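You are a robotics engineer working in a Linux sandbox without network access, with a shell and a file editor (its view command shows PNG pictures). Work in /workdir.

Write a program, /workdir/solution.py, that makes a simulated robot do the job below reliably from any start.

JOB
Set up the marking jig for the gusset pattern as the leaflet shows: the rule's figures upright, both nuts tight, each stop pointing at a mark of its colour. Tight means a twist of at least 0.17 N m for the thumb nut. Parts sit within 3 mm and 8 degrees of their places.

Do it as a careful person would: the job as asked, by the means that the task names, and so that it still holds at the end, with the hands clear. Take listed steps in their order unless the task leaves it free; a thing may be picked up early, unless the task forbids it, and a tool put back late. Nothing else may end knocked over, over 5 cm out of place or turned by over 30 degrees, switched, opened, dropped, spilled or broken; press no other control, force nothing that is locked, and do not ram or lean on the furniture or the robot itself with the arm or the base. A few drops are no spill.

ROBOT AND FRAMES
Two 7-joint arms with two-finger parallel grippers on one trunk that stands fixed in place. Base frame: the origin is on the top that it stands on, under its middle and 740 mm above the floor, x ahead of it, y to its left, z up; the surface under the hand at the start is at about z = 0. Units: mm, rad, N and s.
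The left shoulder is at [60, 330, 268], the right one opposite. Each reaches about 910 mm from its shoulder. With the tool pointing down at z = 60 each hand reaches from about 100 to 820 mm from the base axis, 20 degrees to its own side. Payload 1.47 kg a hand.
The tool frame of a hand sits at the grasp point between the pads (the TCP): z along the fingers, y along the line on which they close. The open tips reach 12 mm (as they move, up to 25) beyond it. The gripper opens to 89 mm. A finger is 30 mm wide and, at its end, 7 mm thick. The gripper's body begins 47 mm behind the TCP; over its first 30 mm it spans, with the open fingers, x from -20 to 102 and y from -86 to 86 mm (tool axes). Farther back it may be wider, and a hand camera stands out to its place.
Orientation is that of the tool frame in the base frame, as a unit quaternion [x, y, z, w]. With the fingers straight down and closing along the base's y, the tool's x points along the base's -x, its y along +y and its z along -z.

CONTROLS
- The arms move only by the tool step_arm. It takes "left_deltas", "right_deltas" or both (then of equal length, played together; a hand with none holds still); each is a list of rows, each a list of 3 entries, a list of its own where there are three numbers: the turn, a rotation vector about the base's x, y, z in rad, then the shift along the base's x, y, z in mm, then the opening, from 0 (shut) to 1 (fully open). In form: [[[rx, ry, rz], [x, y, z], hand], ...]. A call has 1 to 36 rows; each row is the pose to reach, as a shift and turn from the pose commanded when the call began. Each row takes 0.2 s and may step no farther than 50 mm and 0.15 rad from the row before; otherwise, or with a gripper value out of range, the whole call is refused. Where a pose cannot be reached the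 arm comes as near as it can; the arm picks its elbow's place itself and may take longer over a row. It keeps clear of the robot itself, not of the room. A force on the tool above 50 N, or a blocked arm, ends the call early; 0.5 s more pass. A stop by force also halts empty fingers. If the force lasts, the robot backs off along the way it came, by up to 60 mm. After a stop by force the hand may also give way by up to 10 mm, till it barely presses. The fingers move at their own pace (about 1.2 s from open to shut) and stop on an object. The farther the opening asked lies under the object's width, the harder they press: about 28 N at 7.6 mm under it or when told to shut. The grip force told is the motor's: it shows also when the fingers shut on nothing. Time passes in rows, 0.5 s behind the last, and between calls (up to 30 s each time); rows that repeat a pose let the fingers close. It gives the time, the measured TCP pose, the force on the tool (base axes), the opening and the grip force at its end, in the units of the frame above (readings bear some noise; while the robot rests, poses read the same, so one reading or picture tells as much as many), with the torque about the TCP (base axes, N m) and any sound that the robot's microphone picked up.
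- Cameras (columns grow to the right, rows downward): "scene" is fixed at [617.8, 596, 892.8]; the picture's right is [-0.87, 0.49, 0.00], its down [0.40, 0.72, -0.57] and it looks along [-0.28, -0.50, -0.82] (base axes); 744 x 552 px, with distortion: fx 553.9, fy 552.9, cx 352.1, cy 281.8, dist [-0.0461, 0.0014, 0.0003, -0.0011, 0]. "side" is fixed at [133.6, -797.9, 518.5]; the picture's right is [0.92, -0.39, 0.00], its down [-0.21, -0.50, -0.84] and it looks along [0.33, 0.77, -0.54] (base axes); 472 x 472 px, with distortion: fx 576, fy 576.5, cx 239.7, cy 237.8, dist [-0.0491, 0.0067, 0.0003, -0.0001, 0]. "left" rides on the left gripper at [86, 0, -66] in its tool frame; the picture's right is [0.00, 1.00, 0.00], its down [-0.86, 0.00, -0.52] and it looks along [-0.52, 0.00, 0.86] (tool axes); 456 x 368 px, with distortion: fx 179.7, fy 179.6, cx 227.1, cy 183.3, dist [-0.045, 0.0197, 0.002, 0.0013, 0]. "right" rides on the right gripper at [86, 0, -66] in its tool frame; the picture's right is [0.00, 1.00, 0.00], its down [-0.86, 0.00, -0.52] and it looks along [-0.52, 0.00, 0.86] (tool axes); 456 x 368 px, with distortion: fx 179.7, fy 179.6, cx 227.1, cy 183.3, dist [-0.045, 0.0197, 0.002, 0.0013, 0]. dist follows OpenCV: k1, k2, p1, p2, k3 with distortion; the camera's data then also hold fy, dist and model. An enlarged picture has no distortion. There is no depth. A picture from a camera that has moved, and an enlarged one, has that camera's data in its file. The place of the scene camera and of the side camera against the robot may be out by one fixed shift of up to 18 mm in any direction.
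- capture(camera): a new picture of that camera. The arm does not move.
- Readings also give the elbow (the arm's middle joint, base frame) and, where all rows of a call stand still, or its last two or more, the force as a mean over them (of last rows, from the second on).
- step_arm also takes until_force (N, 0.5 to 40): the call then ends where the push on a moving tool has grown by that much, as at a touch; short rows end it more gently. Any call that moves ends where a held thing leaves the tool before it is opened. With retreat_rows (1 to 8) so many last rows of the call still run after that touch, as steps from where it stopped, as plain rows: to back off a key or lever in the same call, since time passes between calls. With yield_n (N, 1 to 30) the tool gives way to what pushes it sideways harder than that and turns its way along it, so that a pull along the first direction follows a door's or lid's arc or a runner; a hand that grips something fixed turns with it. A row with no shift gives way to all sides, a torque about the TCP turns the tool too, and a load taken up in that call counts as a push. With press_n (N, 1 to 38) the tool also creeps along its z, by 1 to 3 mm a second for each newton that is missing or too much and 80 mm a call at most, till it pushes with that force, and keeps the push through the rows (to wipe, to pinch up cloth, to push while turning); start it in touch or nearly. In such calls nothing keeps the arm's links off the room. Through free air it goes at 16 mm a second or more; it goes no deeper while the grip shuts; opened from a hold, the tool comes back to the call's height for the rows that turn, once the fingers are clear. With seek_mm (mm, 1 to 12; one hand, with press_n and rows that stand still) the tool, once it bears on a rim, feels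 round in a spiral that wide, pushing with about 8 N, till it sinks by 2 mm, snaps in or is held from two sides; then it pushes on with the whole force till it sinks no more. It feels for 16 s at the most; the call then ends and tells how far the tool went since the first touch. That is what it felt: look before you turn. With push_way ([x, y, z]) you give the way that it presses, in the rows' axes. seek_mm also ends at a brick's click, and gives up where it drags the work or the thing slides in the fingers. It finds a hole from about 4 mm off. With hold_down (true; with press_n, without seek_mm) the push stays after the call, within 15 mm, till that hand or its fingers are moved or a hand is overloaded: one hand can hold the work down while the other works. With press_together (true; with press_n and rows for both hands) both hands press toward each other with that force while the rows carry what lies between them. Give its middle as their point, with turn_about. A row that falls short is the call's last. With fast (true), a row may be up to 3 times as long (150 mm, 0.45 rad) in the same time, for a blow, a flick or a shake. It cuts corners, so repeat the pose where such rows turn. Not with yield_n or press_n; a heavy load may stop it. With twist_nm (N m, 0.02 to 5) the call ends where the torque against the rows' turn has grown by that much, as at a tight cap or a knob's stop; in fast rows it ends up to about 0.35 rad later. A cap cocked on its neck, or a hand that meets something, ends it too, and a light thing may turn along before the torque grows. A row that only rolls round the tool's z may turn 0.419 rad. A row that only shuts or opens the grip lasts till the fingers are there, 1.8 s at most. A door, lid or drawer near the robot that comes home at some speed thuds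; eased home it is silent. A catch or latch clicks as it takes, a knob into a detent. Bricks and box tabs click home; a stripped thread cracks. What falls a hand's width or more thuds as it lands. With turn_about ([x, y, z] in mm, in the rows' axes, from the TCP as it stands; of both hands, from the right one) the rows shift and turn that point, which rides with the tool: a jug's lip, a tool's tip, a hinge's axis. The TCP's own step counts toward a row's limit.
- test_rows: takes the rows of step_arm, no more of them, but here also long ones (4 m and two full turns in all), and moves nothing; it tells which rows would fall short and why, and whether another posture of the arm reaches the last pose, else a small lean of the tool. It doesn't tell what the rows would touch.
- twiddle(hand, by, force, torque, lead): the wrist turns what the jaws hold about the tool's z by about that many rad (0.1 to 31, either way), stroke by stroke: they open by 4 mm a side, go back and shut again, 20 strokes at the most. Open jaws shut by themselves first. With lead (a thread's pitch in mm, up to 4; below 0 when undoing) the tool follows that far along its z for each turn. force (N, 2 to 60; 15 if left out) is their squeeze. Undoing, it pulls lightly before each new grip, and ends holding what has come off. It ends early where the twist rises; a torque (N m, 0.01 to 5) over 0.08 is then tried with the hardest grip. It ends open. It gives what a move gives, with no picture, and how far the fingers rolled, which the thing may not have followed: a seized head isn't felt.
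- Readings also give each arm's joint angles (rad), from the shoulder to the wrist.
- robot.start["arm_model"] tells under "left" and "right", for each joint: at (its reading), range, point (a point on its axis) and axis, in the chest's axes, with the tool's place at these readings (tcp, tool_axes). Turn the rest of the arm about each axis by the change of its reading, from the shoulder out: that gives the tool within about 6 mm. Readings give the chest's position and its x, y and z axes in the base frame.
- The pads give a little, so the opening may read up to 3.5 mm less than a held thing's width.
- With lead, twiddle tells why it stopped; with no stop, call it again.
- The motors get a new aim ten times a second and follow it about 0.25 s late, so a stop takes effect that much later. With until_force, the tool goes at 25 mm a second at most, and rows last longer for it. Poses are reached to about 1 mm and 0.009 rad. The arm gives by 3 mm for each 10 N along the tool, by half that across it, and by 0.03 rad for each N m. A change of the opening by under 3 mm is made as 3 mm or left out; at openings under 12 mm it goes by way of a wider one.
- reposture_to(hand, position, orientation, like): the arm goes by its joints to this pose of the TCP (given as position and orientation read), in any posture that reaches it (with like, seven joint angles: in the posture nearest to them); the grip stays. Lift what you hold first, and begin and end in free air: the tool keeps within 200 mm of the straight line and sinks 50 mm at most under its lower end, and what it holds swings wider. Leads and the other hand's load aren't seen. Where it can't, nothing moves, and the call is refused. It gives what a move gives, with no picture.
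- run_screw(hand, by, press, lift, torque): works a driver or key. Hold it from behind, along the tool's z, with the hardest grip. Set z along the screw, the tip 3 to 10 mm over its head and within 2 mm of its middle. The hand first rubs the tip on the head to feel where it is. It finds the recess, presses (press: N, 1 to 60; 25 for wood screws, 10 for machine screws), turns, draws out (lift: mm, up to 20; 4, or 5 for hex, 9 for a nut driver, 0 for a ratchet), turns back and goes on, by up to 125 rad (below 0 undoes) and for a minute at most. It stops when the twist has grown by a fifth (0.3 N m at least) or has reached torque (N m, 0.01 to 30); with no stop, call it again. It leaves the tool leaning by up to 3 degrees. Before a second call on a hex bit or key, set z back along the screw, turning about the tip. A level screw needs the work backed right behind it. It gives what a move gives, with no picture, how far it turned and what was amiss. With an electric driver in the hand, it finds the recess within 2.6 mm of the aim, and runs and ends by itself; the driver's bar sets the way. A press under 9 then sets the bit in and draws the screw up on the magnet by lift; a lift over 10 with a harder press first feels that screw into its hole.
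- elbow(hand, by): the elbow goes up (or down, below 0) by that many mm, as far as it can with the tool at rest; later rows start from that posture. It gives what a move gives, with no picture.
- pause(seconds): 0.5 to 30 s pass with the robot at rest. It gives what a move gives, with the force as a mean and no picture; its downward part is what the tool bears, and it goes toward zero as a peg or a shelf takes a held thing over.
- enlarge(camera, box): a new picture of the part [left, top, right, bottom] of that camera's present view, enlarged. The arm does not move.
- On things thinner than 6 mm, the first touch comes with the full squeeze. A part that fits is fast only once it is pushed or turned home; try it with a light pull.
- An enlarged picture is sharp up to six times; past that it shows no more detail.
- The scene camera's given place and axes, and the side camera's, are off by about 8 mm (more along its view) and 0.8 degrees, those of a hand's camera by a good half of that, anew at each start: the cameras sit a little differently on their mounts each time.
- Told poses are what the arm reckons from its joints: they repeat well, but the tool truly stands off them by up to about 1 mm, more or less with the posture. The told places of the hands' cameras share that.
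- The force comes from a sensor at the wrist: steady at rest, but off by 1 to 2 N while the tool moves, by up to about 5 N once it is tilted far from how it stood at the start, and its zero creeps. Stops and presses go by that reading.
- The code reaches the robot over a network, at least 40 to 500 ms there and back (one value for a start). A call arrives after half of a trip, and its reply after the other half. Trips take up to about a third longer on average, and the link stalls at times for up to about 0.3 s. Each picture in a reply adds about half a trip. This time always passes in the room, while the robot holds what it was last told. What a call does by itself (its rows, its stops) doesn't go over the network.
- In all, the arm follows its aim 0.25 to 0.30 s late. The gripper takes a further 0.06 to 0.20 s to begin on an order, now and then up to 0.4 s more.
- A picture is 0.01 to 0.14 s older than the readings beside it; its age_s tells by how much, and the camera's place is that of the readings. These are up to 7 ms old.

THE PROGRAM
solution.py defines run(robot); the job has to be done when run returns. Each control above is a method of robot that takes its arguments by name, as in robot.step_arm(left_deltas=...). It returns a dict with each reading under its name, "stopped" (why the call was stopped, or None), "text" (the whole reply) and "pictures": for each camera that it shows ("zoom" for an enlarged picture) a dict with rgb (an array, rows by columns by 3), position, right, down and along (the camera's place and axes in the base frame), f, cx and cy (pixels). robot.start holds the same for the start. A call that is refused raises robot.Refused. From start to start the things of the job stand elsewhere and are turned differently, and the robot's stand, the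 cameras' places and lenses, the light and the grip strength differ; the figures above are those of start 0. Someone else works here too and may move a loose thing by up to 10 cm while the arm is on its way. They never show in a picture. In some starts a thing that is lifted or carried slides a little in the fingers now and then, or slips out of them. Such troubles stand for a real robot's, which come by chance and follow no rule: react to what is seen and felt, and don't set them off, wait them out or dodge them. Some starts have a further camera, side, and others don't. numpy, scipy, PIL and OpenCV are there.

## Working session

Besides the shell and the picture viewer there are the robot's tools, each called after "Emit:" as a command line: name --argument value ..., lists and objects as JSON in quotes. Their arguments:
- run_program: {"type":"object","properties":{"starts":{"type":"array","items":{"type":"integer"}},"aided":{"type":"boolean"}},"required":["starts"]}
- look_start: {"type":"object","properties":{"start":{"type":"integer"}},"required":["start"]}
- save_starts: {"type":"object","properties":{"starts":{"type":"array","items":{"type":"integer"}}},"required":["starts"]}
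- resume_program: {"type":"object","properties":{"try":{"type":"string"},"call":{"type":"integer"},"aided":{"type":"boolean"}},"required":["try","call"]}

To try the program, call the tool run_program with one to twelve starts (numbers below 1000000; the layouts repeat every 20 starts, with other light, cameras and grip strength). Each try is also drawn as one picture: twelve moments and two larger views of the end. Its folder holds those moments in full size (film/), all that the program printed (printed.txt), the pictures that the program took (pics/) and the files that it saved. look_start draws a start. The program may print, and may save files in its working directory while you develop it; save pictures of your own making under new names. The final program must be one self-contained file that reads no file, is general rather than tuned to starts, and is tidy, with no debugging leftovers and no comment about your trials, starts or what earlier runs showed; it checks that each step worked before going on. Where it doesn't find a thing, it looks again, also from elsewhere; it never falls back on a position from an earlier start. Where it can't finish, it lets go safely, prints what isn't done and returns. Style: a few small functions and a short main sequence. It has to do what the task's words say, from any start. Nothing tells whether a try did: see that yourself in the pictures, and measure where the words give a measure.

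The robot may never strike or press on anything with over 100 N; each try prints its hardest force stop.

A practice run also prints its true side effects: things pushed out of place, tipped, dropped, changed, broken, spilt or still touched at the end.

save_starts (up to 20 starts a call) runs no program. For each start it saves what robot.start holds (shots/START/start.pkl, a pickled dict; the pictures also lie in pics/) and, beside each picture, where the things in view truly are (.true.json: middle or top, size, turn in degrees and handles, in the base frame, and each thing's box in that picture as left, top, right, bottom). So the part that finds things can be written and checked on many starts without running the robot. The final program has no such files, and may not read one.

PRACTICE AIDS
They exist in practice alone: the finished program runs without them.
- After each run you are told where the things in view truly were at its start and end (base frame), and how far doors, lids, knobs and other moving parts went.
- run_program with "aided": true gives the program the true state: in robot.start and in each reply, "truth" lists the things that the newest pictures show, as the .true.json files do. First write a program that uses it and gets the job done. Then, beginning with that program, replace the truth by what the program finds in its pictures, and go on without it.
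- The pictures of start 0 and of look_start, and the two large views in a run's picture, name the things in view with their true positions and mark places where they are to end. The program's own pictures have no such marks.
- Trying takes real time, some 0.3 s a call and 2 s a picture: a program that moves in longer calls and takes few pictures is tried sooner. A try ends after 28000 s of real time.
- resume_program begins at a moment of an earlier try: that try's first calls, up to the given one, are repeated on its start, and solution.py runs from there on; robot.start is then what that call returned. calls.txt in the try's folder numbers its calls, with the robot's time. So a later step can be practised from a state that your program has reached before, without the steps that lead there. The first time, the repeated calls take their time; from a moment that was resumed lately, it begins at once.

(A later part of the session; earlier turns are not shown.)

```bash
cd /workdir; ls; wc -l src/*
```

```text
dev_tail.py
devlib.py
mont.py
pics
runs
shots
show.py
solution.py
src
start0
  205 src/a_geom.py
  150 src/b_shapes.py
   87 src/c_view.py
  114 src/d_fit.py
  211 src/d_search.py
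  185 src/e_arm.py
  248 src/f_bench.py
  179 src/g_plan.py
  249 src/h_work.py
 1628 total
```

```bash
cd /workdir; cat src/a_geom.py src/b_shapes.py
```

```text
"""Set up the gusset marking jig as its leaflet shows."""
import contextlib
import functools
import itertools
import operator
from dataclasses import dataclass

import cv2
import numpy as np
from scipy.spatial import ConvexHull
from scipy.spatial.transform import Rotation

# ---------------------------------------------------------------- poses (4 x 4, mm)

X, Y, Z = np.eye(3)
inv = np.linalg.inv
norm = np.linalg.norm
first = operator.itemgetter(0)


def pose(shift=(0, 0, 0), turn=(0, 0, 0)):
    T = np.eye(4)
    T[:3, :3] = cv2.Rodrigues(np.array(turn, float))[0]
    T[:3, 3] = shift
    return T


def flat(x, y, z=0.0, yaw=0.0):
    return pose((x, y, z), (0, 0, yaw))


def frame(origin, y_axis, z_axis):
    T = pose(origin)
    T[:3, :3] = np.c_[np.cross(y_axis, z_axis), y_axis, z_axis]
    return T


def apply(T, points):
    return np.asarray(points, float) @ T[:3, :3].T + T[:3, 3]


def shifted(T, shift):
    return pose(shift) @ T


def yaw_of(T):
    return np.arctan2(T[1, 0], T[0, 0])


def turn_between(A, B):
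    """Rotation vector, in base axes, that turns A into B."""
    return Rotation.from_matrix(B[:3, :3] @ A[:3, :3].T).as_rotvec()


def gap(A, B):
    """Distance (mm) and angle (degrees) between two poses."""
    return norm(A[:3, 3] - B[:3, 3]), np.degrees(norm(turn_between(A, B)))


def unit(v):
    return v / (norm(v, axis=-1, keepdims=True) + 1e-12)


def lifted(T, height):
    return shifted(T, (0, 0, height))


def backed(tool, distance):
    return tool @ pose((0, 0, -distance))


def lean_of(tool):
    """How many degrees the tool is off pointing straight down."""
    return np.degrees(np.arccos(np.clip(-tool[2, 2], -1, 1)))


def distinct(directions):
    """The directions without those that repeat or oppose an earlier one."""
    return directions[~np.triu(abs(directions @ directions.T) > 0.999, 1).any(0)]


# ---------------------------------------------------------------- shapes made of convex solids

class Solid:
    """A convex body: its corners, its face planes and its edges with their two faces."""

    def __init__(self, corners):
        self.corners = np.array(corners, float)
        hull = ConvexHull(self.corners)
        self.planes = np.unique(hull.equations.round(4), axis=0)
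        self.edges = []
        for i, neighbours in enumerate(hull.neighbors):
            for k, j in enumerate(neighbours):
                normals = hull.equations[[i, j], :3]
                if j > i and normals[0] @ normals[1] < 0.9999:
                    self.edges.append((*self.corners[np.delete(hull.simplices[i], k)], *normals))
        self.faces = distinct(self.planes[:, :3])
        self.runs = distinct(unit(np.array([b - a for a, b, *_ in self.edges])))
        self.centre = (self.corners.min(0) + self.corners.max(0)) / 2
        self.radius = norm(self.corners - self.centre, axis=1).max()

    def distance(self, points):
        """Negative inside; outside it is never more than the true distance."""
        return (points @ self.planes[:, :3].T + self.planes[:, 3]).max(1)

    def hides(self, eye, points):
        at_eye = self.planes[:, :3] @ eye + self.planes[:, 3] + 0.2
        at_end = points @ self.planes[:, :3].T + self.planes[:, 3] + 0.2
        cross = at_eye / (at_eye - at_end + 1e-12)
        enter = np.where(at_eye > 0, np.where(at_end < 0, cross, 2), 0).max(1)
        leave = np.where((at_eye <= 0) & (at_end > 0), cross, 1).min(1)
        return enter < leave


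def box(xs, ys, zs):
    return Solid(list(itertools.product(xs, ys, zs)))


def circle(x, y, z, radius, n=24):
    a = np.arange(n) * 2 * np.pi / n
    return np.c_[x + radius * np.cos(a), y + radius * np.sin(a), np.full(n, z)]


def rectangle(x, y, z, half_x, half_y):
    return np.array([[x + i * half_x, y + j * half_y, z] for i, j in ((-1, -1), (1, -1), (1, 1), (-1, 1))])


def turned(profile, x=0, y=0, n=24):
    """A round solid from (radius, height) pairs."""
    return Solid(np.vstack([circle(x, y, z, r, n) for r, z in profile]))


def along(a, b, spacing):
    n = max(1, round(norm(b - a) / spacing))
    return a + np.outer((np.arange(n) + 0.5) / n, b - a)


class Shape:
    """Solids, and closed outlines drawn on them, sampled along their edges."""

    def __init__(self, solids, outlines=(), spacing=1.5, downward=()):
        self.solids = solids
        self.corners = np.vstack([s.corners for s in solids])
        self.centre = (self.corners.min(0) + self.corners.max(0)) / 2
        self.radius = norm(self.corners - self.centre, axis=1).max()
        edges = [e for s in solids for e in s.edges]
        for loops, normal in ((outlines, Z), (downward, -Z)):
            edges += [(a, b, normal, normal) for loop in loops for a, b in zip(loop, np.roll(loop, -1, 0))]
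        samples = np.array([[p, unit(b - a), n0, n1] for a, b, n0, n1 in edges
                            for p in along(a, b, max(spacing, norm(b - a) / 40))])
        self.points, self.tangents, self.normals = samples[:, 0], samples[:, 1], samples[:, 2:]
        bend = (samples[:, 2] * samples[:, 3]).sum(1)
        self.sharp = (bend < 0.85) | (bend > 0.9999)

    def distance(self, points):
        return np.min([s.distance(points) for s in self.solids], 0)

    def hides(self, eye, points):
        hidden = np.zeros(len(points), bool)
        rays = unit(points - eye)
        for s in self.solids:
            near = np.flatnonzero(norm(np.cross(rays, s.centre - eye), axis=1) < s.radius)
            if len(near):
                hidden[near] |= s.hides(eye, points[near])
        return hidden

    def visible(self, eye):
        """Indices of the edge samples that show from the eye, and which of them are silhouette."""
        facing = np.einsum('nkj,nj->nk', self.normals, unit(eye - self.points)) > 0.02
        rim = facing[:, 0] != facing[:, 1]
        seen = np.flatnonzero(rim | (facing.all(1) & self.sharp))
        seen = seen[~self.hides(eye, self.points[seen])]
        return seen, rim[seen]


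def separation(a, A, b, B):
    """The width of the widest slab between two solids at these poses; negative if they overlap."""
    T = inv(A) @ B
    across = np.cross(a.runs[:, None], b.runs @ T[:3, :3].T).reshape(-1, 3)
    axes = np.vstack([a.faces, b.faces @ T[:3, :3].T, unit(across[norm(across, axis=1) > 0.05])])
    one, other = a.corners @ axes.T, apply(T, b.corners) @ axes.T
    return np.maximum(one.min(0) - other.max(0), other.min(0) - one.max(0)).max()


class Space:
    """The room that some things take up."""

    def __init__(self, things):
        self.bodies = [(solid, thing.pose) for thing in things for solid in thing.shape.solids]
        corners = [apply(T, solid.corners) for solid, T in self.bodies]
        self.low, self.high = np.array([c.min(0) for c in corners]), np.array([c.max(0) for c in corners])

    def clearance(self, shape, T, enough, hopeless=-np.inf):
        """How far the shape keeps off the things; exact only between hopeless and enough."""
        least = enough
        for solid in shape.solids:
            corners = apply(T, solid.corners)
            gaps = np.maximum(self.low - corners.max(0), corners.min(0) - self.high).max(1)
            for k in np.flatnonzero(gaps < least):
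                least = min(least, max(gaps[k], separation(solid, T, *self.bodies[k])))
                if least < hopeless:
                    return least
        return least




# ---------------------------------------------------------------- the things of the job

SLOTS = 25.4 * np.arange(-5, 6)


def block(x, y, half_x, half_y, bottom, top):
    return box((x - half_x, x + half_x), (y - half_y, y + half_y), (bottom, top))


def peg(y=0):
    return Solid(np.vstack([rectangle(0, y, 1, 4, 6), rectangle(0, y, -9.8, 4, 6), rectangle(0, y, -12, 2.5, 4.5)]))


def tray():
    return ([block(0, 0, 159.5, 109.5, 0, 7)] + [block(0, y, 159.5, 2, 0, 11) for y in (-107.5, 107.5)]
            + [block(x, 0, 2, 109.5, 0, 11) for x in (-157.5, 157.5)])


def line(a, b):
    return np.array([a, b], float)


def fingertip(opening):
    """How far the fingertips reach beyond the TCP."""
    return np.sqrt(55 ** 2 - (opening / 2 - 8.94) ** 2) - 29.64


@functools.cache
def hand_shape(opening, shut_to=None, wrist=True):
    """The hand in its tool frame, fingers first; they include the way that they go in shutting to a width."""
    half, inner = opening / 2, (shut_to or opening) / 2
    tip = max(fingertip(opening), fingertip(2 * inner))
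    solids = []
    for s in (-1, 1):
        knuckle = ((half + 3, tip - 40), (half + 18, tip - 42), (min(half + 50, 88), tip - 66), (50, -75), (10, -47))
        solids += [box((-15.3, 15.3), (s * inner, s * (half + 7)), (tip - 40, tip)),
                   box((-8.5, 8.5), (s * (half + 1), s * (half + 13.5)), (tip - 45, tip - 8)),
                   Solid([(x, s * y, z) for x in (-14, 14) for y, z in knuckle])]
    solids.append(Solid(np.vstack([rectangle(0, 0, -47, 25, 52), rectangle(0, 0, -150, 38, 52)])))
    if wrist:
        camera = ((92, -61), (107, -84), (86, -104), (30, -128), (66, -78))
        solids += [Solid([(x, y, z) for y in (-16, 16) for x, z in camera]), block(-43, 0, 14, 18, -120, -80),
                   turned(((52, -140), (52, -190)), n=12), turned(((40, -180), (110, -215), (122, -250), (90, -295)), n=12)]
    return Shape(solids, spacing=4)


JIG = Shape([block(0, 0, 190, 72, 0, 20), turned(((9, 20), (9, 32)), 172, -45)]
            + [turned(((3, 20), (3, 34), (2, 35)), x, 23, 12) for x in (-168, 168)]
            + [turned(((2.5, 20), (2.5, 26), (1.35, 28)), x, y, 12) for x, y in ((-142, -23), (142, -35))],
            [rectangle(x, 52, 20, 4.3, 6.3) for x in SLOTS]
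            + [rectangle(-165, y, 20, 4.4, 6.4) for y in (-25, -55)] + [circle(172, -45, 32, 5.5)], spacing=3)
LEFT_TRAY = Shape(tray() + [block(-110, -79, 14, 14, 7, 31), block(-20, -79, 29.7, 12.8, 7, 21)]
                  + [block(x, y, 4.8, 20, 7, 21) for x in (-100, 100) for y in (-19, 59)]
                  + [turned(((r, 7), (r, top)), x, -79, 8) for x in (70, 130) for r, top in ((7, 13), (2.6, 23))],
                  [rectangle(x, -79, 21, 6.4, 4.4) for x in (-35, -5)], spacing=3)
RIGHT_TRAY = Shape(tray() + [block(37.5, 25, 14.7, 62.5, 7, 21), block(113.7, 0, 14.7, 87.5, 7, 21)],
                   [rectangle(x, y, 21, 6.4, 4.4) for x in (37.5, 113.7) for y in (-75, -25, 25, 75)][1:], spacing=3)
LEAFLET = Shape([Solid([(x, y, z) for y in (-210, 210) for x, z in ((0, 0), (0, 5), (154, 270), (300, 0))])], spacing=5)
TABLE = Shape([box((-200, 1000), (-900, 900), (-100, 0))])
TRUNK = Shape([turned(((55, 0), (55, 85)), n=12), block(-10, 0, 90, 26, 75, 113), turned(((25, 100), (25, 700)), -15, 0, 8)]
              + [turned(((r, 0), (r, top)), 60, y, 12) for y in (-330, 330) for r, top in ((67, 15), (52, 330))], spacing=20)


@dataclass(eq=False)
class Kind:
    """A kind of loose part. Its frame has z up and its origin on the face that it sits on in the jig."""
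    name: str
    count: int
    shape: Shape
    colours: tuple        # its own, then those of its trim
    waists: list          # boxes that can be gripped: middle, half sizes, the axis to shut along, and a cost
    likeness: int = 1     # how many turns about z leave it the same
    rests: tuple = ()     # directions that may point up when it is put aside
    entry: float = 0.0    # how far above its seat it meets the jig's studs, pins or slots
    drop: float = 0.0     # how far above its seat the fingers may have to let it go
    lean: float = 60.0    # how many degrees the hand may lean in fitting it
    squeeze: float = 8.0  # how far under its width the fingers are told to shut
    leeway: float = 2.3   # how far off its place it may be seen to sit
    marks: tuple = ()     # points where the trim's colours tell its ends apart

    def turns(self):
        return [flat(0, 0, 0, 2 * np.pi * k / self.likeness) for k in range(self.likeness)]


RULE = Kind(
    "rule", 1,
    Shape([block(0, 0, 180, 15, 0, 3)],
          [circle(x, 0, 3, 3.6) for x in (-168, 168)] + [line((x, -14, 3), (x, 14, 3)) for x in (-160, -152.4)]
          + [line((x, y, 3), (x, y + 5, 3)) for x in SLOTS for y in (-10, 9.5)]),
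    ("pale", "red"), [((0, 0, 1.5), (12, 15, 1.5), 1, 0)],
    entry=15, drop=4, lean=1, squeeze=2, marks=[(-156.2, y, 3) for y in (-8, 0, 8)])
PATTERN = Kind(
    "pattern", 1,
    Shape([block(0, 0, 152.4, 29, 0, 2)],
          [circle(-142, 0, 2, 3.1), circle(142, -12, 2, 3.1), circle(-85, -4, 2, 23.2, 48), circle(108, -4, 2, 23.2, 48),
           line((0, -27, 2), (0, 18, 2))]),
    ("cream", "red", "gold", "blue"), [((0, 0, 1), (12, 29, 1), 1, 0)],
    entry=8, drop=6, lean=1, squeeze=1.5, marks=[(x, 25.5, 2) for x in SLOTS])
NUT = Kind(
    "nut", 2,
    Shape([turned(((11.3, 3.8), (12, 4.5), (12, 13.2), (11.3, 13.9))), turned(((7.3, 0), (7.3, 5)))],
          [circle(0, 0, 13.9, 3.5)], downward=[circle(0, 0, 0, 3.5)]),
    ("gold", "cream", "pale"), [((0, 0, 8.9), (3, 12, 4.4), 1, 0)],
    likeness=24, rests=(Z, X, -X), entry=6, lean=1)
FENCE = Kind(
    "fence", 1, Shape([block(0, 0, 10.75, 27.75, 0.2, 17.9), peg(-15), peg(15)]),
    ("dark", "pale"), [((0, 0, 9), (10.75, 16, 8.8), 0, 0), ((0, 0, 9), (10.75, 27.75, 8.8), 1, 0.3)],
    likeness=2, rests=(Z, X, -X, -Z), entry=12)
STOP = Shape([block(0, 0, 7.8, 9.75, 0.3, 19.8), peg(),
              Solid([(x, y, z) for z in (4.8, 9) for x, y in ((-5.9, -9.6), (5.9, -9.6), (0, -18.8))])])
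STOP_WAISTS = [((0, 0, 10), (7.8, 9.75, 9.75), 0, 0), ((0, 0, 14.7), (7.8, 9.75, 5.1), 1, 0),
               ((0, 0, 3.9), (3, 4.5, 15.9), 2, 1)]
STOPS = [Kind(f"{name} stop", count, STOP, (colour,), STOP_WAISTS, rests=(Z, X, -X, -Y, -Z), entry=12)
         for name, colour, count in (("red", "red", 3), ("yellow", "gold", 2), ("blue", "blue", 2))]
SQUARE = Kind(
    "try square", 1,
    Shape([box((-33.5, 37.9), (12.1, 25.3), (0.5, 18.7)), box((-38, 38), (10.6, 27), (0, 1)),
           box((-38, -21.6), (-27.3, 12), (0, 1))], [circle(x, 18.6, 18.7, 2.7, 12) for x in (-20, 24)]),
    ("brown", "table", "dark", "gold"), [((0, 18.7, 11), (14, 6.6, 7.7), 1, 0), ((2.2, 18.7, 11), (35.7, 6.6, 7.7), 0, 1.5)],
    rests=(Z,))
WEIGHT = Kind(
    "weight", 2,
    Shape([turned(((20.6, 0), (20.6, 14.3), (7, 15.3))), turned(((6.8, 14), (6.8, 26))),
           turned(((9.6, 25), (9.6, 35.3), (8.6, 36.3)))]),
    ("gold", "cream", "pale"), [((0, 0, 30), (3, 9.6, 5.5), 1, 0), ((0, 0, 8), (4, 20.6, 6.3), 1, 0.3)],
    likeness=24, rests=(Z,))
PENCIL = Kind(
    "pencil", 1, Shape([turned(((3.9, 0), (3.9, 90), (0.3, 108)), n=12)]),
    ("green", "wood", "dark"), [((0, 0, 70), (1, 3.7, 14), 1, 0)],
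    likeness=24, rests=(X, -X), entry=12, leeway=16, marks=[(0, 0, z) for z in (94, 96, 98)])
KINDS = [RULE, PATTERN, PENCIL, FENCE, SQUARE, WEIGHT, *STOPS, NUT]


@dataclass(eq=False)
class Thing:
    """Something on the bench. A part has a kind, and a place in the jig's frame once it is fitted."""
    shape: Shape
    pose: np.ndarray
    kind: Kind = None
    place: np.ndarray = None
    moves: int = 0

    @property
    def centre(self):
        return apply(self.pose, self.shape.centre)
```

```bash
cd /workdir; cat src/c_view.py src/d_fit.py src/d_search.py
```

```text
# ---------------------------------------------------------------- pictures

MOUNT = frame((86.3, 0, -67), unit(np.array([-0.8561, 0, -0.5168])), unit(np.array([-0.5168, 0, 0.8561])))


# Materials in light and shade, against the jig's grey: log(red / green), log(blue / green), log(brightness).
COLOURS = {
    "table": [(-0.09, 0.11, -0.35), (-0.11, 0.13, -0.8), (-0.22, 0.21, -0.4), (-0.2, 0.18, -1.1)],
    "pale": [(0, 0, 0.1), (0, 0, -0.25), (0.04, 0, 0.25), (0.08, -0.05, 0.3), (0.06, -0.03, -0.1)],
    "cream": [(0.1, -0.2, 0.25), (0.11, -0.2, -0.05)],
    "wood": [(0.24, -0.3, -0.25), (0.28, -0.36, -0.8), (0.32, -0.44, -1.2), (0.2, -0.26, 0.1), (0.14, -0.17, -0.5)],
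    "dark": [(0.06, 0.01, -0.6), (0.03, 0.02, -1.3), (0.12, -0.08, -1.3)],
    "brown": [(0.39, -0.18, -0.3), (0.41, -0.29, -1.0), (0.49, -0.39, -1.35)],
    "red": [(0.8, -0.05, -0.3), (1.15, -0.15, -0.9), (0.85, -0.3, -0.9)],
    "gold": [(0.27, -0.72, -0.2), (0.29, -1.1, -0.2), (0.42, -1.0, -0.9), (0.13, -0.45, 0.4), (0.3, -0.68, -0.9)],
    "blue": [(-0.3, 0.41, -0.2), (-0.5, 0.52, -0.9), (-0.18, 0.36, -0.85), (-0.02, 0.25, -0.8)],
    "green": [(-0.65, -0.57, -1.0), (-0.25, -0.52, -0.8)],
}
NAMES = np.array([name for name, shades in COLOURS.items() for _ in shades])
SHADES = np.array([shade for shades in COLOURS.values() for shade in shades], 'f4') * np.float32((1, 1, 0.22))
TABLE_GREY = (0.60, 0.67, 0.76)


def told_camera(picture):
    T = pose(picture["position"])
    T[:3, :3] = Rotation.from_matrix(np.c_[picture["right"], picture["down"], picture["along"]]).as_matrix()
    return T


def fill(mask, pixels):
    cv2.fillConvexPoly(mask, cv2.convexHull((pixels.clip(-9000, 9000) * 16).astype('i4')), 1, shift=4)


class View:
    """An undistorted picture of a hand's camera, with the pose and opening of that hand."""

    def __init__(self, picture, tool, mount, opening, grey):
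        self.rgb = np.ascontiguousarray(picture["rgb"])
        self.f, self.centre = picture["f"], np.array([picture["cx"], picture["cy"]])
        self.tool, self.mount, self.opening, self.grey = tool, mount, opening, grey
        self.size = np.array(self.rgb.shape[1::-1])

    def smooth(self):
        return cv2.GaussianBlur(self.rgb.astype('f4'), (0, 0), 0.8)

    def shades(self):
        """For each pixel, the nearest of the known shades."""
        light = np.log(self.smooth / np.float32(self.grey) + 0.04)
        tint = np.dstack([light[..., 0] - light[..., 1], light[..., 2] - light[..., 1], 0.22 * light.mean(2)])
        return (2 * tint @ SHADES.T - (SHADES ** 2).sum(1)).argmax(2).astype('u1')

    def coloured(self, *names):
        return np.isin(NAMES, names).astype('f4')[self.shades]

    def silhouette(self, solids, T):
        mask = np.zeros(self.size[::-1], 'u1')
        for solid in solids:
            fill(mask, self.project(apply(T, solid.corners)))
        return mask

    @property
    def camera(self):
        return self.tool @ self.mount

    @property
    def eye(self):
        return self.camera[:3, 3]

    def pixels(self, local):
        """Pixels of points given in the camera's frame."""
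        return self.centre + self.f * local[..., :2] / np.maximum(local[..., 2:], 1.0)

    def project(self, points):
        return self.pixels(apply(inv(self.camera), points))

    def rays(self, pixels):
        flat_part = (np.asarray(pixels, float) - self.centre) / self.f
        return unit(np.concatenate([flat_part, np.ones_like(flat_part[..., :1])], -1) @ self.camera[:3, :3].T)

    def on_level(self, pixels, z):
        rays = self.rays(pixels)
        return self.eye + rays * (z - self.eye[2]) / np.minimum(rays[..., 2:], -1e-3)

    def holds(self, pixels, margin=2):
        return ((pixels >= margin) & (pixels < self.size - 1 - margin)).all(-1)


# ---------------------------------------------------------------- fitting shapes to pictures

def hidden(view, points, others):
    """Which points the hand or the other things keep from the camera."""
    covered = np.zeros(len(points), bool)
    for shape, T in [(hand_shape(round(view.opening), wrist=False), view.tool)] + [(o.shape, o.pose) for o in others]:
        back = inv(T)
        covered |= shape.hides(apply(back, view.eye), apply(back, points))
    return covered


def outline(shape, T, view, others):
    """The edge samples that show in the view: their points, weights, pixels and normals in the picture."""
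    seen, rim = shape.visible(apply(inv(T), view.eye))
    points = apply(T, shape.points[seen])
    pixels = view.project(points)
    keep = np.flatnonzero(view.holds(pixels, 3))
    keep = keep[~hidden(view, points[keep], others)]
    tangents = unit(view.project(points + 0.1 * shape.tangents[seen] @ T[:3, :3].T) - pixels)
    return shape.points[seen][keep], np.where(rim, 1, 0.6)[keep], pixels[keep], tangents[keep, ::-1] * (1, -1)


def sample(image, pixels):
    return cv2.remap(image, pixels.astype('f4'), None, cv2.INTER_LINEAR, borderMode=cv2.BORDER_REPLICATE)


def nearest_edges(view, pixels, normals, reach):
    """How far along its normal each pixel finds an edge, and how clear that edge is (0 to 1)."""
    steps = np.arange(-np.ceil(reach) - 1, np.ceil(reach) + 1.1, 0.5)
    grid = pixels[:, None] + steps[:, None] * normals[:, None]
    profile = np.mean([sample(view.smooth, grid + k * normals[:, None, ::-1] * (1, -1)) for k in (-1.5, 0, 1.5)], 0)
    slope = norm(profile[:, 2:] - profile[:, :-2], axis=2) / (profile.mean((1, 2))[:, None] + 20)
    before, here, after, steps = slope[:, :-2], slope[:, 1:-1], slope[:, 2:], steps[2:-2]
    merit = ((here >= after) & (here > before)) * np.clip(here / 0.08 - 0.15, 0, 1) * np.exp(-(steps / reach) ** 2)
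    best = np.arange(len(pixels)), merit.argmax(1)
    return steps[best[1]] + ((before - after) / (before - 2 * here + after - 1e-9))[best] / 4, merit[best]


def best_slide(view, pixels, normals, reach):
    """The shift in the picture, up to the reach, that lays the outline on the most edges."""
    image = cv2.GaussianBlur(np.log(view.smooth + 20), (0, 0), max(1, reach / 16))
    steps = np.linspace(-reach, reach, 25)
    shifts = np.array(list(itertools.product(steps, steps)))
    every = len(pixels) // 300 + 1
    grid, step = pixels[::every] + shifts[:, None], normals[::every] * max(1, reach / 16)
    slope = norm(sample(image, grid + step) - sample(image, grid - step), axis=2)
    return shifts[(np.tanh(slope / 0.25).mean(1) - 0.04 * (norm(shifts, axis=1) / reach) ** 2).argmax()]


def adjust(shape, views, model, spread, reaches, others=(), slides=()):
    """Parameters, expected within their spread of zero, for which the shape's edges meet the pictures' edges.

    model(parameters) gives the shape's pose and the cameras' mount. In the first rounds the outline slides as a
    whole, by up to the slides (mm); the reaches (mm) then narrow the search for each edge.
    """
    spread = np.asarray(spread, float)
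    x = np.zeros(len(spread))
    for slide, reach in [(slide, reaches[0]) for slide in slides] + [(0, reach) for reach in reaches]:
        T, mount = model(x * spread)
        varied = [model((x + 0.01 * step) * spread) for step in np.eye(len(x))]
        rows = []
        for view in views:
            view.mount = view.mount if mount is None else mount
            points, weights, pixels, normals = outline(shape, T, view, others)
            if len(points) < 8:
                continue
            scale = view.f / norm(apply(T, points) - view.eye, axis=1)
            shift = best_slide(view, pixels, normals, slide * scale.mean()) if slide else np.zeros(2)
            offsets, merits = nearest_edges(view, pixels + shift, normals, max(reach * scale.mean(), 1.5))
            moved = [view.pixels(apply(inv(view.tool @ (view.mount if m is None else m)) @ P, points)) for P, m in varied]
            slopes = np.einsum('knj,nj->nk', np.array(moved) - pixels, normals) / 0.01
            rows.append(np.c_[slopes / scale[:, None], (offsets + normals @ shift) / scale,
                              weights * merits * 100 / max(len(points), 40)])
        if not rows:
            break
        J, misses, weights = np.vstack(rows)[:, :-2], *np.vstack(rows)[:, -2:].T
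        step = np.zeros(len(x))
        for width in (slide + reach) * np.array((1, 1 / 2, 1 / 3, 1 / 3)):
            weighed = J.T * weights / (1 + ((misses - J @ step) / width) ** 2)
            step = np.linalg.solve(weighed @ J + np.eye(len(x)), weighed @ misses - x)
        x = x + step
    return model(x * spread)


def nudged(shape, T, step, axes=np.eye(4)):
    """The pose shifted (mm) and turned about the shape's middle (degrees) along the axes."""
    turn = pose(turn=axes[:3, :3] @ np.radians(step[3:]))
    return shifted(turn @ shifted(T, -apply(T, shape.centre)), apply(T, shape.centre) + axes[:3, :3] @ step[:3])


def fit(shape, T, views, spread, others=(), slides=(), reaches=(2.5, 1.5, 1, 0.7, 0.7), axes=np.eye(4)):
    """Refine a pose. The spread is what is expected of shifts (mm) and turns (degrees) along the axes."""
    return adjust(shape, views, lambda step: (nudged(shape, T, step, axes), None), spread, reaches, others, slides)[0]


def calibrate(jig, views):
    """The jig's pose and the camera's mount from views of the jig that one hand took from several sides."""
    def model(x):
        return jig @ flat(*x[:2], 0, np.radians(x[2])), MOUNT @ pose(x[3:6], np.radians(x[6:]))
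    return adjust(JIG, views, model, (8, 8, 2, 6, 6, 6, 0.5, 0.5, 0.5), (3, 2, 1.5, 1, 0.7, 0.7), slides=(16, 12, 8))


def edge_match(shape, T, views, others=()):
    """The share of the shape's visible edges that the pictures show."""
    merits, weights = [np.zeros(1)], [np.ones(1)]
    for view in views:
        points, weight, pixels, normals = outline(shape, T, view, others)
        if len(points):
            reach = max(1.5, 0.8 * view.f / norm(apply(T, points).mean(0) - view.eye))
            merits.append(nearest_edges(view, pixels, normals, reach)[1])
            weights.append(weight)
    return np.average(np.concatenate(merits), weights=np.concatenate(weights))


# ---------------------------------------------------------------- finding things by their colours

CELL = 2.0
PLAN = np.dstack(np.meshgrid(np.arange(84, 760, CELL), np.arange(-860, 860, CELL), 20.0, indexing="ij"))
SURE = 0.62


def grey_of(views):
    """What the jig's grey looks like to this camera, told from the bench top, the bluest large surface."""
    bench = PLAN[40:220:3, 200:660:3].reshape(-1, 3)
    seen = np.vstack([sample(v.smooth, v.project(bench)[None])[0][v.holds(v.project(bench))] for v in views])
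    blueness = seen[:, 2] / (seen[:, 0] + 1)
    return np.median(seen[blueness > np.percentile(blueness, 70)], 0) / TABLE_GREY


def covered_by(view, things):
    mask = view.silhouette(hand_shape(round(view.opening), wrist=False).solids[:6], view.tool)
    for thing in things:
        mask |= view.silhouette(thing.shape.solids, thing.pose)
    return mask


def plan_of(views, masked=()):
    """The colour names on the bench from above, each place taken from the view that sees it most steeply."""
    shades, best = np.full(PLAN.shape[:2], len(NAMES)), np.full(PLAN.shape[:2], np.inf)
    for view in views:
        blind = cv2.dilate(covered_by(view, masked), np.ones((5, 5), 'u1'))
        pixels = view.project(PLAN)
        slant = norm(PLAN[..., :2] - view.eye[:2], axis=2) / view.eye[2]
        better = view.holds(pixels) & (slant < best)
        column, row = pixels[better].round().astype(int).T
        better[better] = clear = blind[row, column] == 0
        shades[better], best[better] = view.shades[row[clear], column[clear]], slant[better]
    return np.append(NAMES, "")[shades]


def find_table(plan):
    """Which cells of the plan lie on the bench top, which is 1.2 m wide."""
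    share = np.convolve((plan == "table").mean(0), np.ones(round(1200 / CELL)), "same")
    return abs(PLAN[..., 1] - PLAN[0, share.argmax(), 1]) < 585


def find_rectangle(share, half_x, half_y):
    """The flat pose of the rectangle that covers most of the share and has least of it just outside."""
    share = cv2.resize(share.astype('f4'), None, fx=0.5, fy=0.5, interpolation=cv2.INTER_AREA)
    middle = round((np.hypot(half_x, half_y) + 20) / (2 * CELL))
    found = []
    for yaw in np.radians(np.arange(0, 180, 2.5)):
        inner, outer = np.zeros((2, 2 * middle + 1, 2 * middle + 1), 'f4')
        for mask, margin in ((inner, 0), (outer, 14)):
            corners = apply(flat(0, 0, 0, yaw), rectangle(0, 0, 0, half_x + margin, half_y + margin))
            fill(mask, corners[:, 1::-1] / (2 * CELL) + middle)
        score = cv2.filter2D(share, -1, inner / inner.sum() - 0.6 * (outer - inner) / (outer - inner).sum(),
                             borderType=cv2.BORDER_CONSTANT)
        found.append((score.max(), *PLAN[::2, ::2].reshape(-1, 3)[score.argmax(), :2], yaw))
    _, x, y, yaw = max(found)
    return flat(x + CELL / 2, y + CELL / 2, 0, yaw)


def find_leaflet(views):
    """The pose at which the leaflet's face is pale and the bench around it is not."""
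    face = np.array([(x, y, 5 + x * 265 / 154) for x in (2, 20, 40, 60) for y in np.linspace(-207, 207, 15)])
    beside = np.vstack([face[:15] - (8, 0, 8), face[::15] - (0, 7, 0), face[14::15] + (0, 7, 0)])
    maps = [cv2.blur(view.coloured("pale"), (3, 3)) - 0.5 for view in views]

    def best(poses):
        def paleness(points):
            pixels = [view.project(points @ poses[:, :3, :3].swapaxes(1, 2) + poses[:, None, :3, 3]) for view in views]
            return sum(sample(m, p) * v.holds(p) for m, v, p in zip(maps, views, pixels)).clip(-0.5, 0.5).mean(1)
        return poses[(paleness(face) - paleness(beside)).argmax()]
    rough = best(np.array([flat(x, y) for x in range(420, 700, 5) for y in range(-400, 400, 5)]))
    return best(np.array([rough @ flat(x, y, 0, yaw) for x in range(-12, 13, 2) for y in range(-12, 13, 2)
                          for yaw in np.radians(np.arange(-6, 6.1, 0.5))]))


def find_blobs(share, radius, count):
    """The middles of up to so many patches on the plan, the thickest first."""
    share = cv2.morphologyEx(share.astype('u1'), cv2.MORPH_CLOSE, cv2.getStructuringElement(cv2.MORPH_ELLIPSE, (5, 5)))
    depth = cv2.distanceTransform(share, cv2.DIST_L2, 5) * CELL
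    places = []
    while len(places) < count and depth.max() > 3.5:
        near = norm(PLAN - PLAN.reshape(-1, 3)[depth.argmax()], axis=2) < max(radius, depth.max() + 14)
        places.append(np.average(PLAN[near], 0, depth[near] ** 2))
        depth[near] = 0
    return places


def match(kind, T, views, others=()):
    """How well the pictures bear out a pose, from 0 to 1: by the edges, and by the colour on each side of them."""
    inside, outside = [[0.0]], [[0.0]]
    for view in views:
        points, _, pixels, normals = outline(kind.shape, T, view, others)
        if len(points):
            step = normals * max(2, 1.3 * view.f / norm(apply(T, points).mean(0) - view.eye))
            probes = np.vstack([pixels + step, pixels - step])[None]
            within = sample(view.silhouette(kind.shape.solids, T), probes)[0] > 0
            alike = covered_by(view, [o for o in others if (o.kind.colours[0] if o.kind else "pale") == kind.colours[0]])
            own, trim = (sample(view.coloured(*names), probes)[0] for names in (kind.colours[:1], kind.colours[1:]))
            inside.append((own + 0.7 * trim)[within])
            outside.append((own * (sample(alike, probes)[0] == 0))[~within])
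    colour = np.concatenate(inside).mean() * (1 - np.concatenate(outside).mean())
    return np.sqrt(colour * edge_match(kind.shape, T, views, others))


def marks_seen(colours, points, views):
    """For each point, the share of the views that show one of the colours there."""
    pixels = [view.project(points) for view in views]
    seen = sum(sample(view.coloured(*colours), p[None])[0] * view.holds(p) for view, p in zip(views, pixels))
    return seen / np.maximum(sum(view.holds(p) for view, p in zip(views, pixels)), 1)


def standing_on(up):
    """The shortest turn that brings this direction to the vertical."""
    return pose(turn=Rotation.align_vectors([Z], [up])[0].as_rotvec())


def bearing(kind, T):
    """The part's axes as far as its likeness lets them be told."""
    x = T[:3, 0]
    return np.r_[T[:3, 2], x if kind.likeness == 1 else np.outer(x, x).ravel() * 0.7 * (kind.likeness == 2)]


@functools.cache
def attitudes(kind):
    """Rotations that cover all distinct ways in which the kind can lie."""
    ups = [unit(np.array(u)) for u in itertools.product((-1, 0, 1), repeat=3) if any(u)]
    ups += [unit(np.array(u)) for s in itertools.product((-1, 1), (-0.41, 0.41)) for u in itertools.permutations((*s, 0))]
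    if kind.likeness > 2:
        ups = [(np.sin(a), 0, np.cos(a)) for a in np.radians(np.arange(0, 181, 15))]
    found = {}
    for up, yaw in itertools.product(ups, np.radians(np.arange(0, 360, 15))):
        R = flat(0, 0, 0, yaw) @ standing_on(up)
        found.setdefault(tuple((bearing(kind, R).round(3) + 0.0).ravel()), R)
    return list(found.values())


def guesses(kind, place, views, others, count=30):
    """The poses near the place whose silhouettes best cover what else has the kind's colour."""
    shape = kind.shape
    cell = min(shape.radius / 15, 2.2)
    half, wander = int(shape.radius / cell) + 2, max(20, 0.8 * shape.radius)
    across, heights = np.arange(-wander, wander, 1.7 * cell), np.arange(4, 30 + wander, 1.7 * cell)
    centres = np.array(list(itertools.product(place[0] + across, place[1] + across, heights)))
    sides = []
    for view in views:
        ray = unit(place - view.eye)
        axes = frame(place, unit(np.cross(ray, X)), ray)[:3, :2].T
        spots = ((centres - place) @ axes.T / cell).round().astype(int)
        span = abs(spots).max()
        steps = cell * np.arange(-span - half, span + half + 1)
        pixels = view.project(place + np.dstack(np.meshgrid(steps, steps)) @ axes)
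        signed = view.coloured(*kind.colours[:1]) + view.coloured(*kind.colours) - 1
        signed[covered_by(view, [o for o in others if o.kind]) > 0] = -0.2
        sides.append((axes, sample(signed, pixels) * view.holds(pixels), (spots + span) @ (1, 2 * span + 1)))
    scored = []
    for R in attitudes(kind):
        total = np.where(centres[:, 2] + ((shape.corners - shape.centre) @ R[2, :3]).min() < -2, -np.inf, 0)
        for axes, signed, spots in sides:
            mask = np.zeros((2 * half + 1, 2 * half + 1), 'f4')
            for solid in shape.solids:
                fill(mask, (solid.corners - shape.centre) @ R[:3, :3].T @ axes.T / cell + half)
            total = total + cv2.matchTemplate(signed, mask, cv2.TM_CCORR).ravel()[spots]
        scored.append((total.max(), pose(centres[total.argmax()]) @ R @ pose(-shape.centre)))
    best = []
    for _, T in sorted(scored, key=first, reverse=True):
        if len(best) < count and all(norm(bearing(kind, T) - bearing(kind, B)) > 0.3 for B in best):
            best.append(T)
    return best


def best_fit(kind, starts, views, others, spread=(3, 3, 3, 12, 12, 12), axes=np.eye(4), least=6):
    """The match and the pose of the best fit from these starts; a good one ends the trying after the least number."""
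    best = 0, starts[0]
    for rank, T in enumerate(starts):
        T = fit(kind.shape, T, views, spread, others, (3,) * (rank % 2), (2.5, 1.5, 1, 1, 0.7), axes)
        merit = match(kind, T, views, others) * (apply(T, kind.shape.corners)[:, 2].min() > -4)
        if kind.marks and len(views) > 2:
            merit *= 0.7 + min(0.3, 0.7 * marks_seen(kind.colours[1:], apply(T, kind.marks), views).mean())
        best = max(best, (merit, T), key=first)
        if best[0] > 0.82 and rank + 1 >= least:
            break
    return best


def refit(kind, T, views, others, spread, axes=np.eye(4)):
    """The match and the pose of a part that is expected within about the spread of this pose."""
    steps = [np.zeros(6)] * 2 + [sign * step for step in np.diag(spread) if norm(step) > 1.9 for sign in (1, -1)]
    return best_fit(kind, [nudged(kind.shape, T, step, axes) for step in steps], views, others, spread, axes, least=2)


def locate(kind, place, views, others, hint=None):
    """The match and the pose of what looks most like a part of this kind near the place."""
    if kind in (RULE, PATTERN):
        starts = [flat(*hint[:2, 3], z, yaw_of(hint) + turn) @ flat(x, 0) for z in (21, 4) for x in (0, -14, 14)
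                  for turn in (0, np.pi)]
        starts = [fit(kind.shape, T, views, (8, 8, 6, 3, 3, 3), others, (16, 8), (3,)) for T in starts]
        best = best_fit(kind, starts, views, others, (2, 2, 2, 2, 1, 1), hint, least=2)
    else:
        best = best_fit(kind, [hint] * (hint is not None) + guesses(kind, place, views, others), views, others)
        for _ in range(2):
            if 0.4 < best[0] < 0.85:
                best = max(best, refit(kind, best[1], views, others, (3, 3, 3, 9, 9, 9)), key=first)
    merit, T = best
    up = T[:3, :3] @ unit(T[2, :3] * (abs(T[2, :3]) > 0.14))
    level = nudged(kind.shape, T, np.r_[0, 0, 0, np.degrees(np.cross(up, Z))])
    levelled = refit(kind, level, views, others, (1.5, 1.5, 1.5, 0.1, 0.1, 1.5))
    return levelled if levelled[0] > merit - 0.025 else best
```

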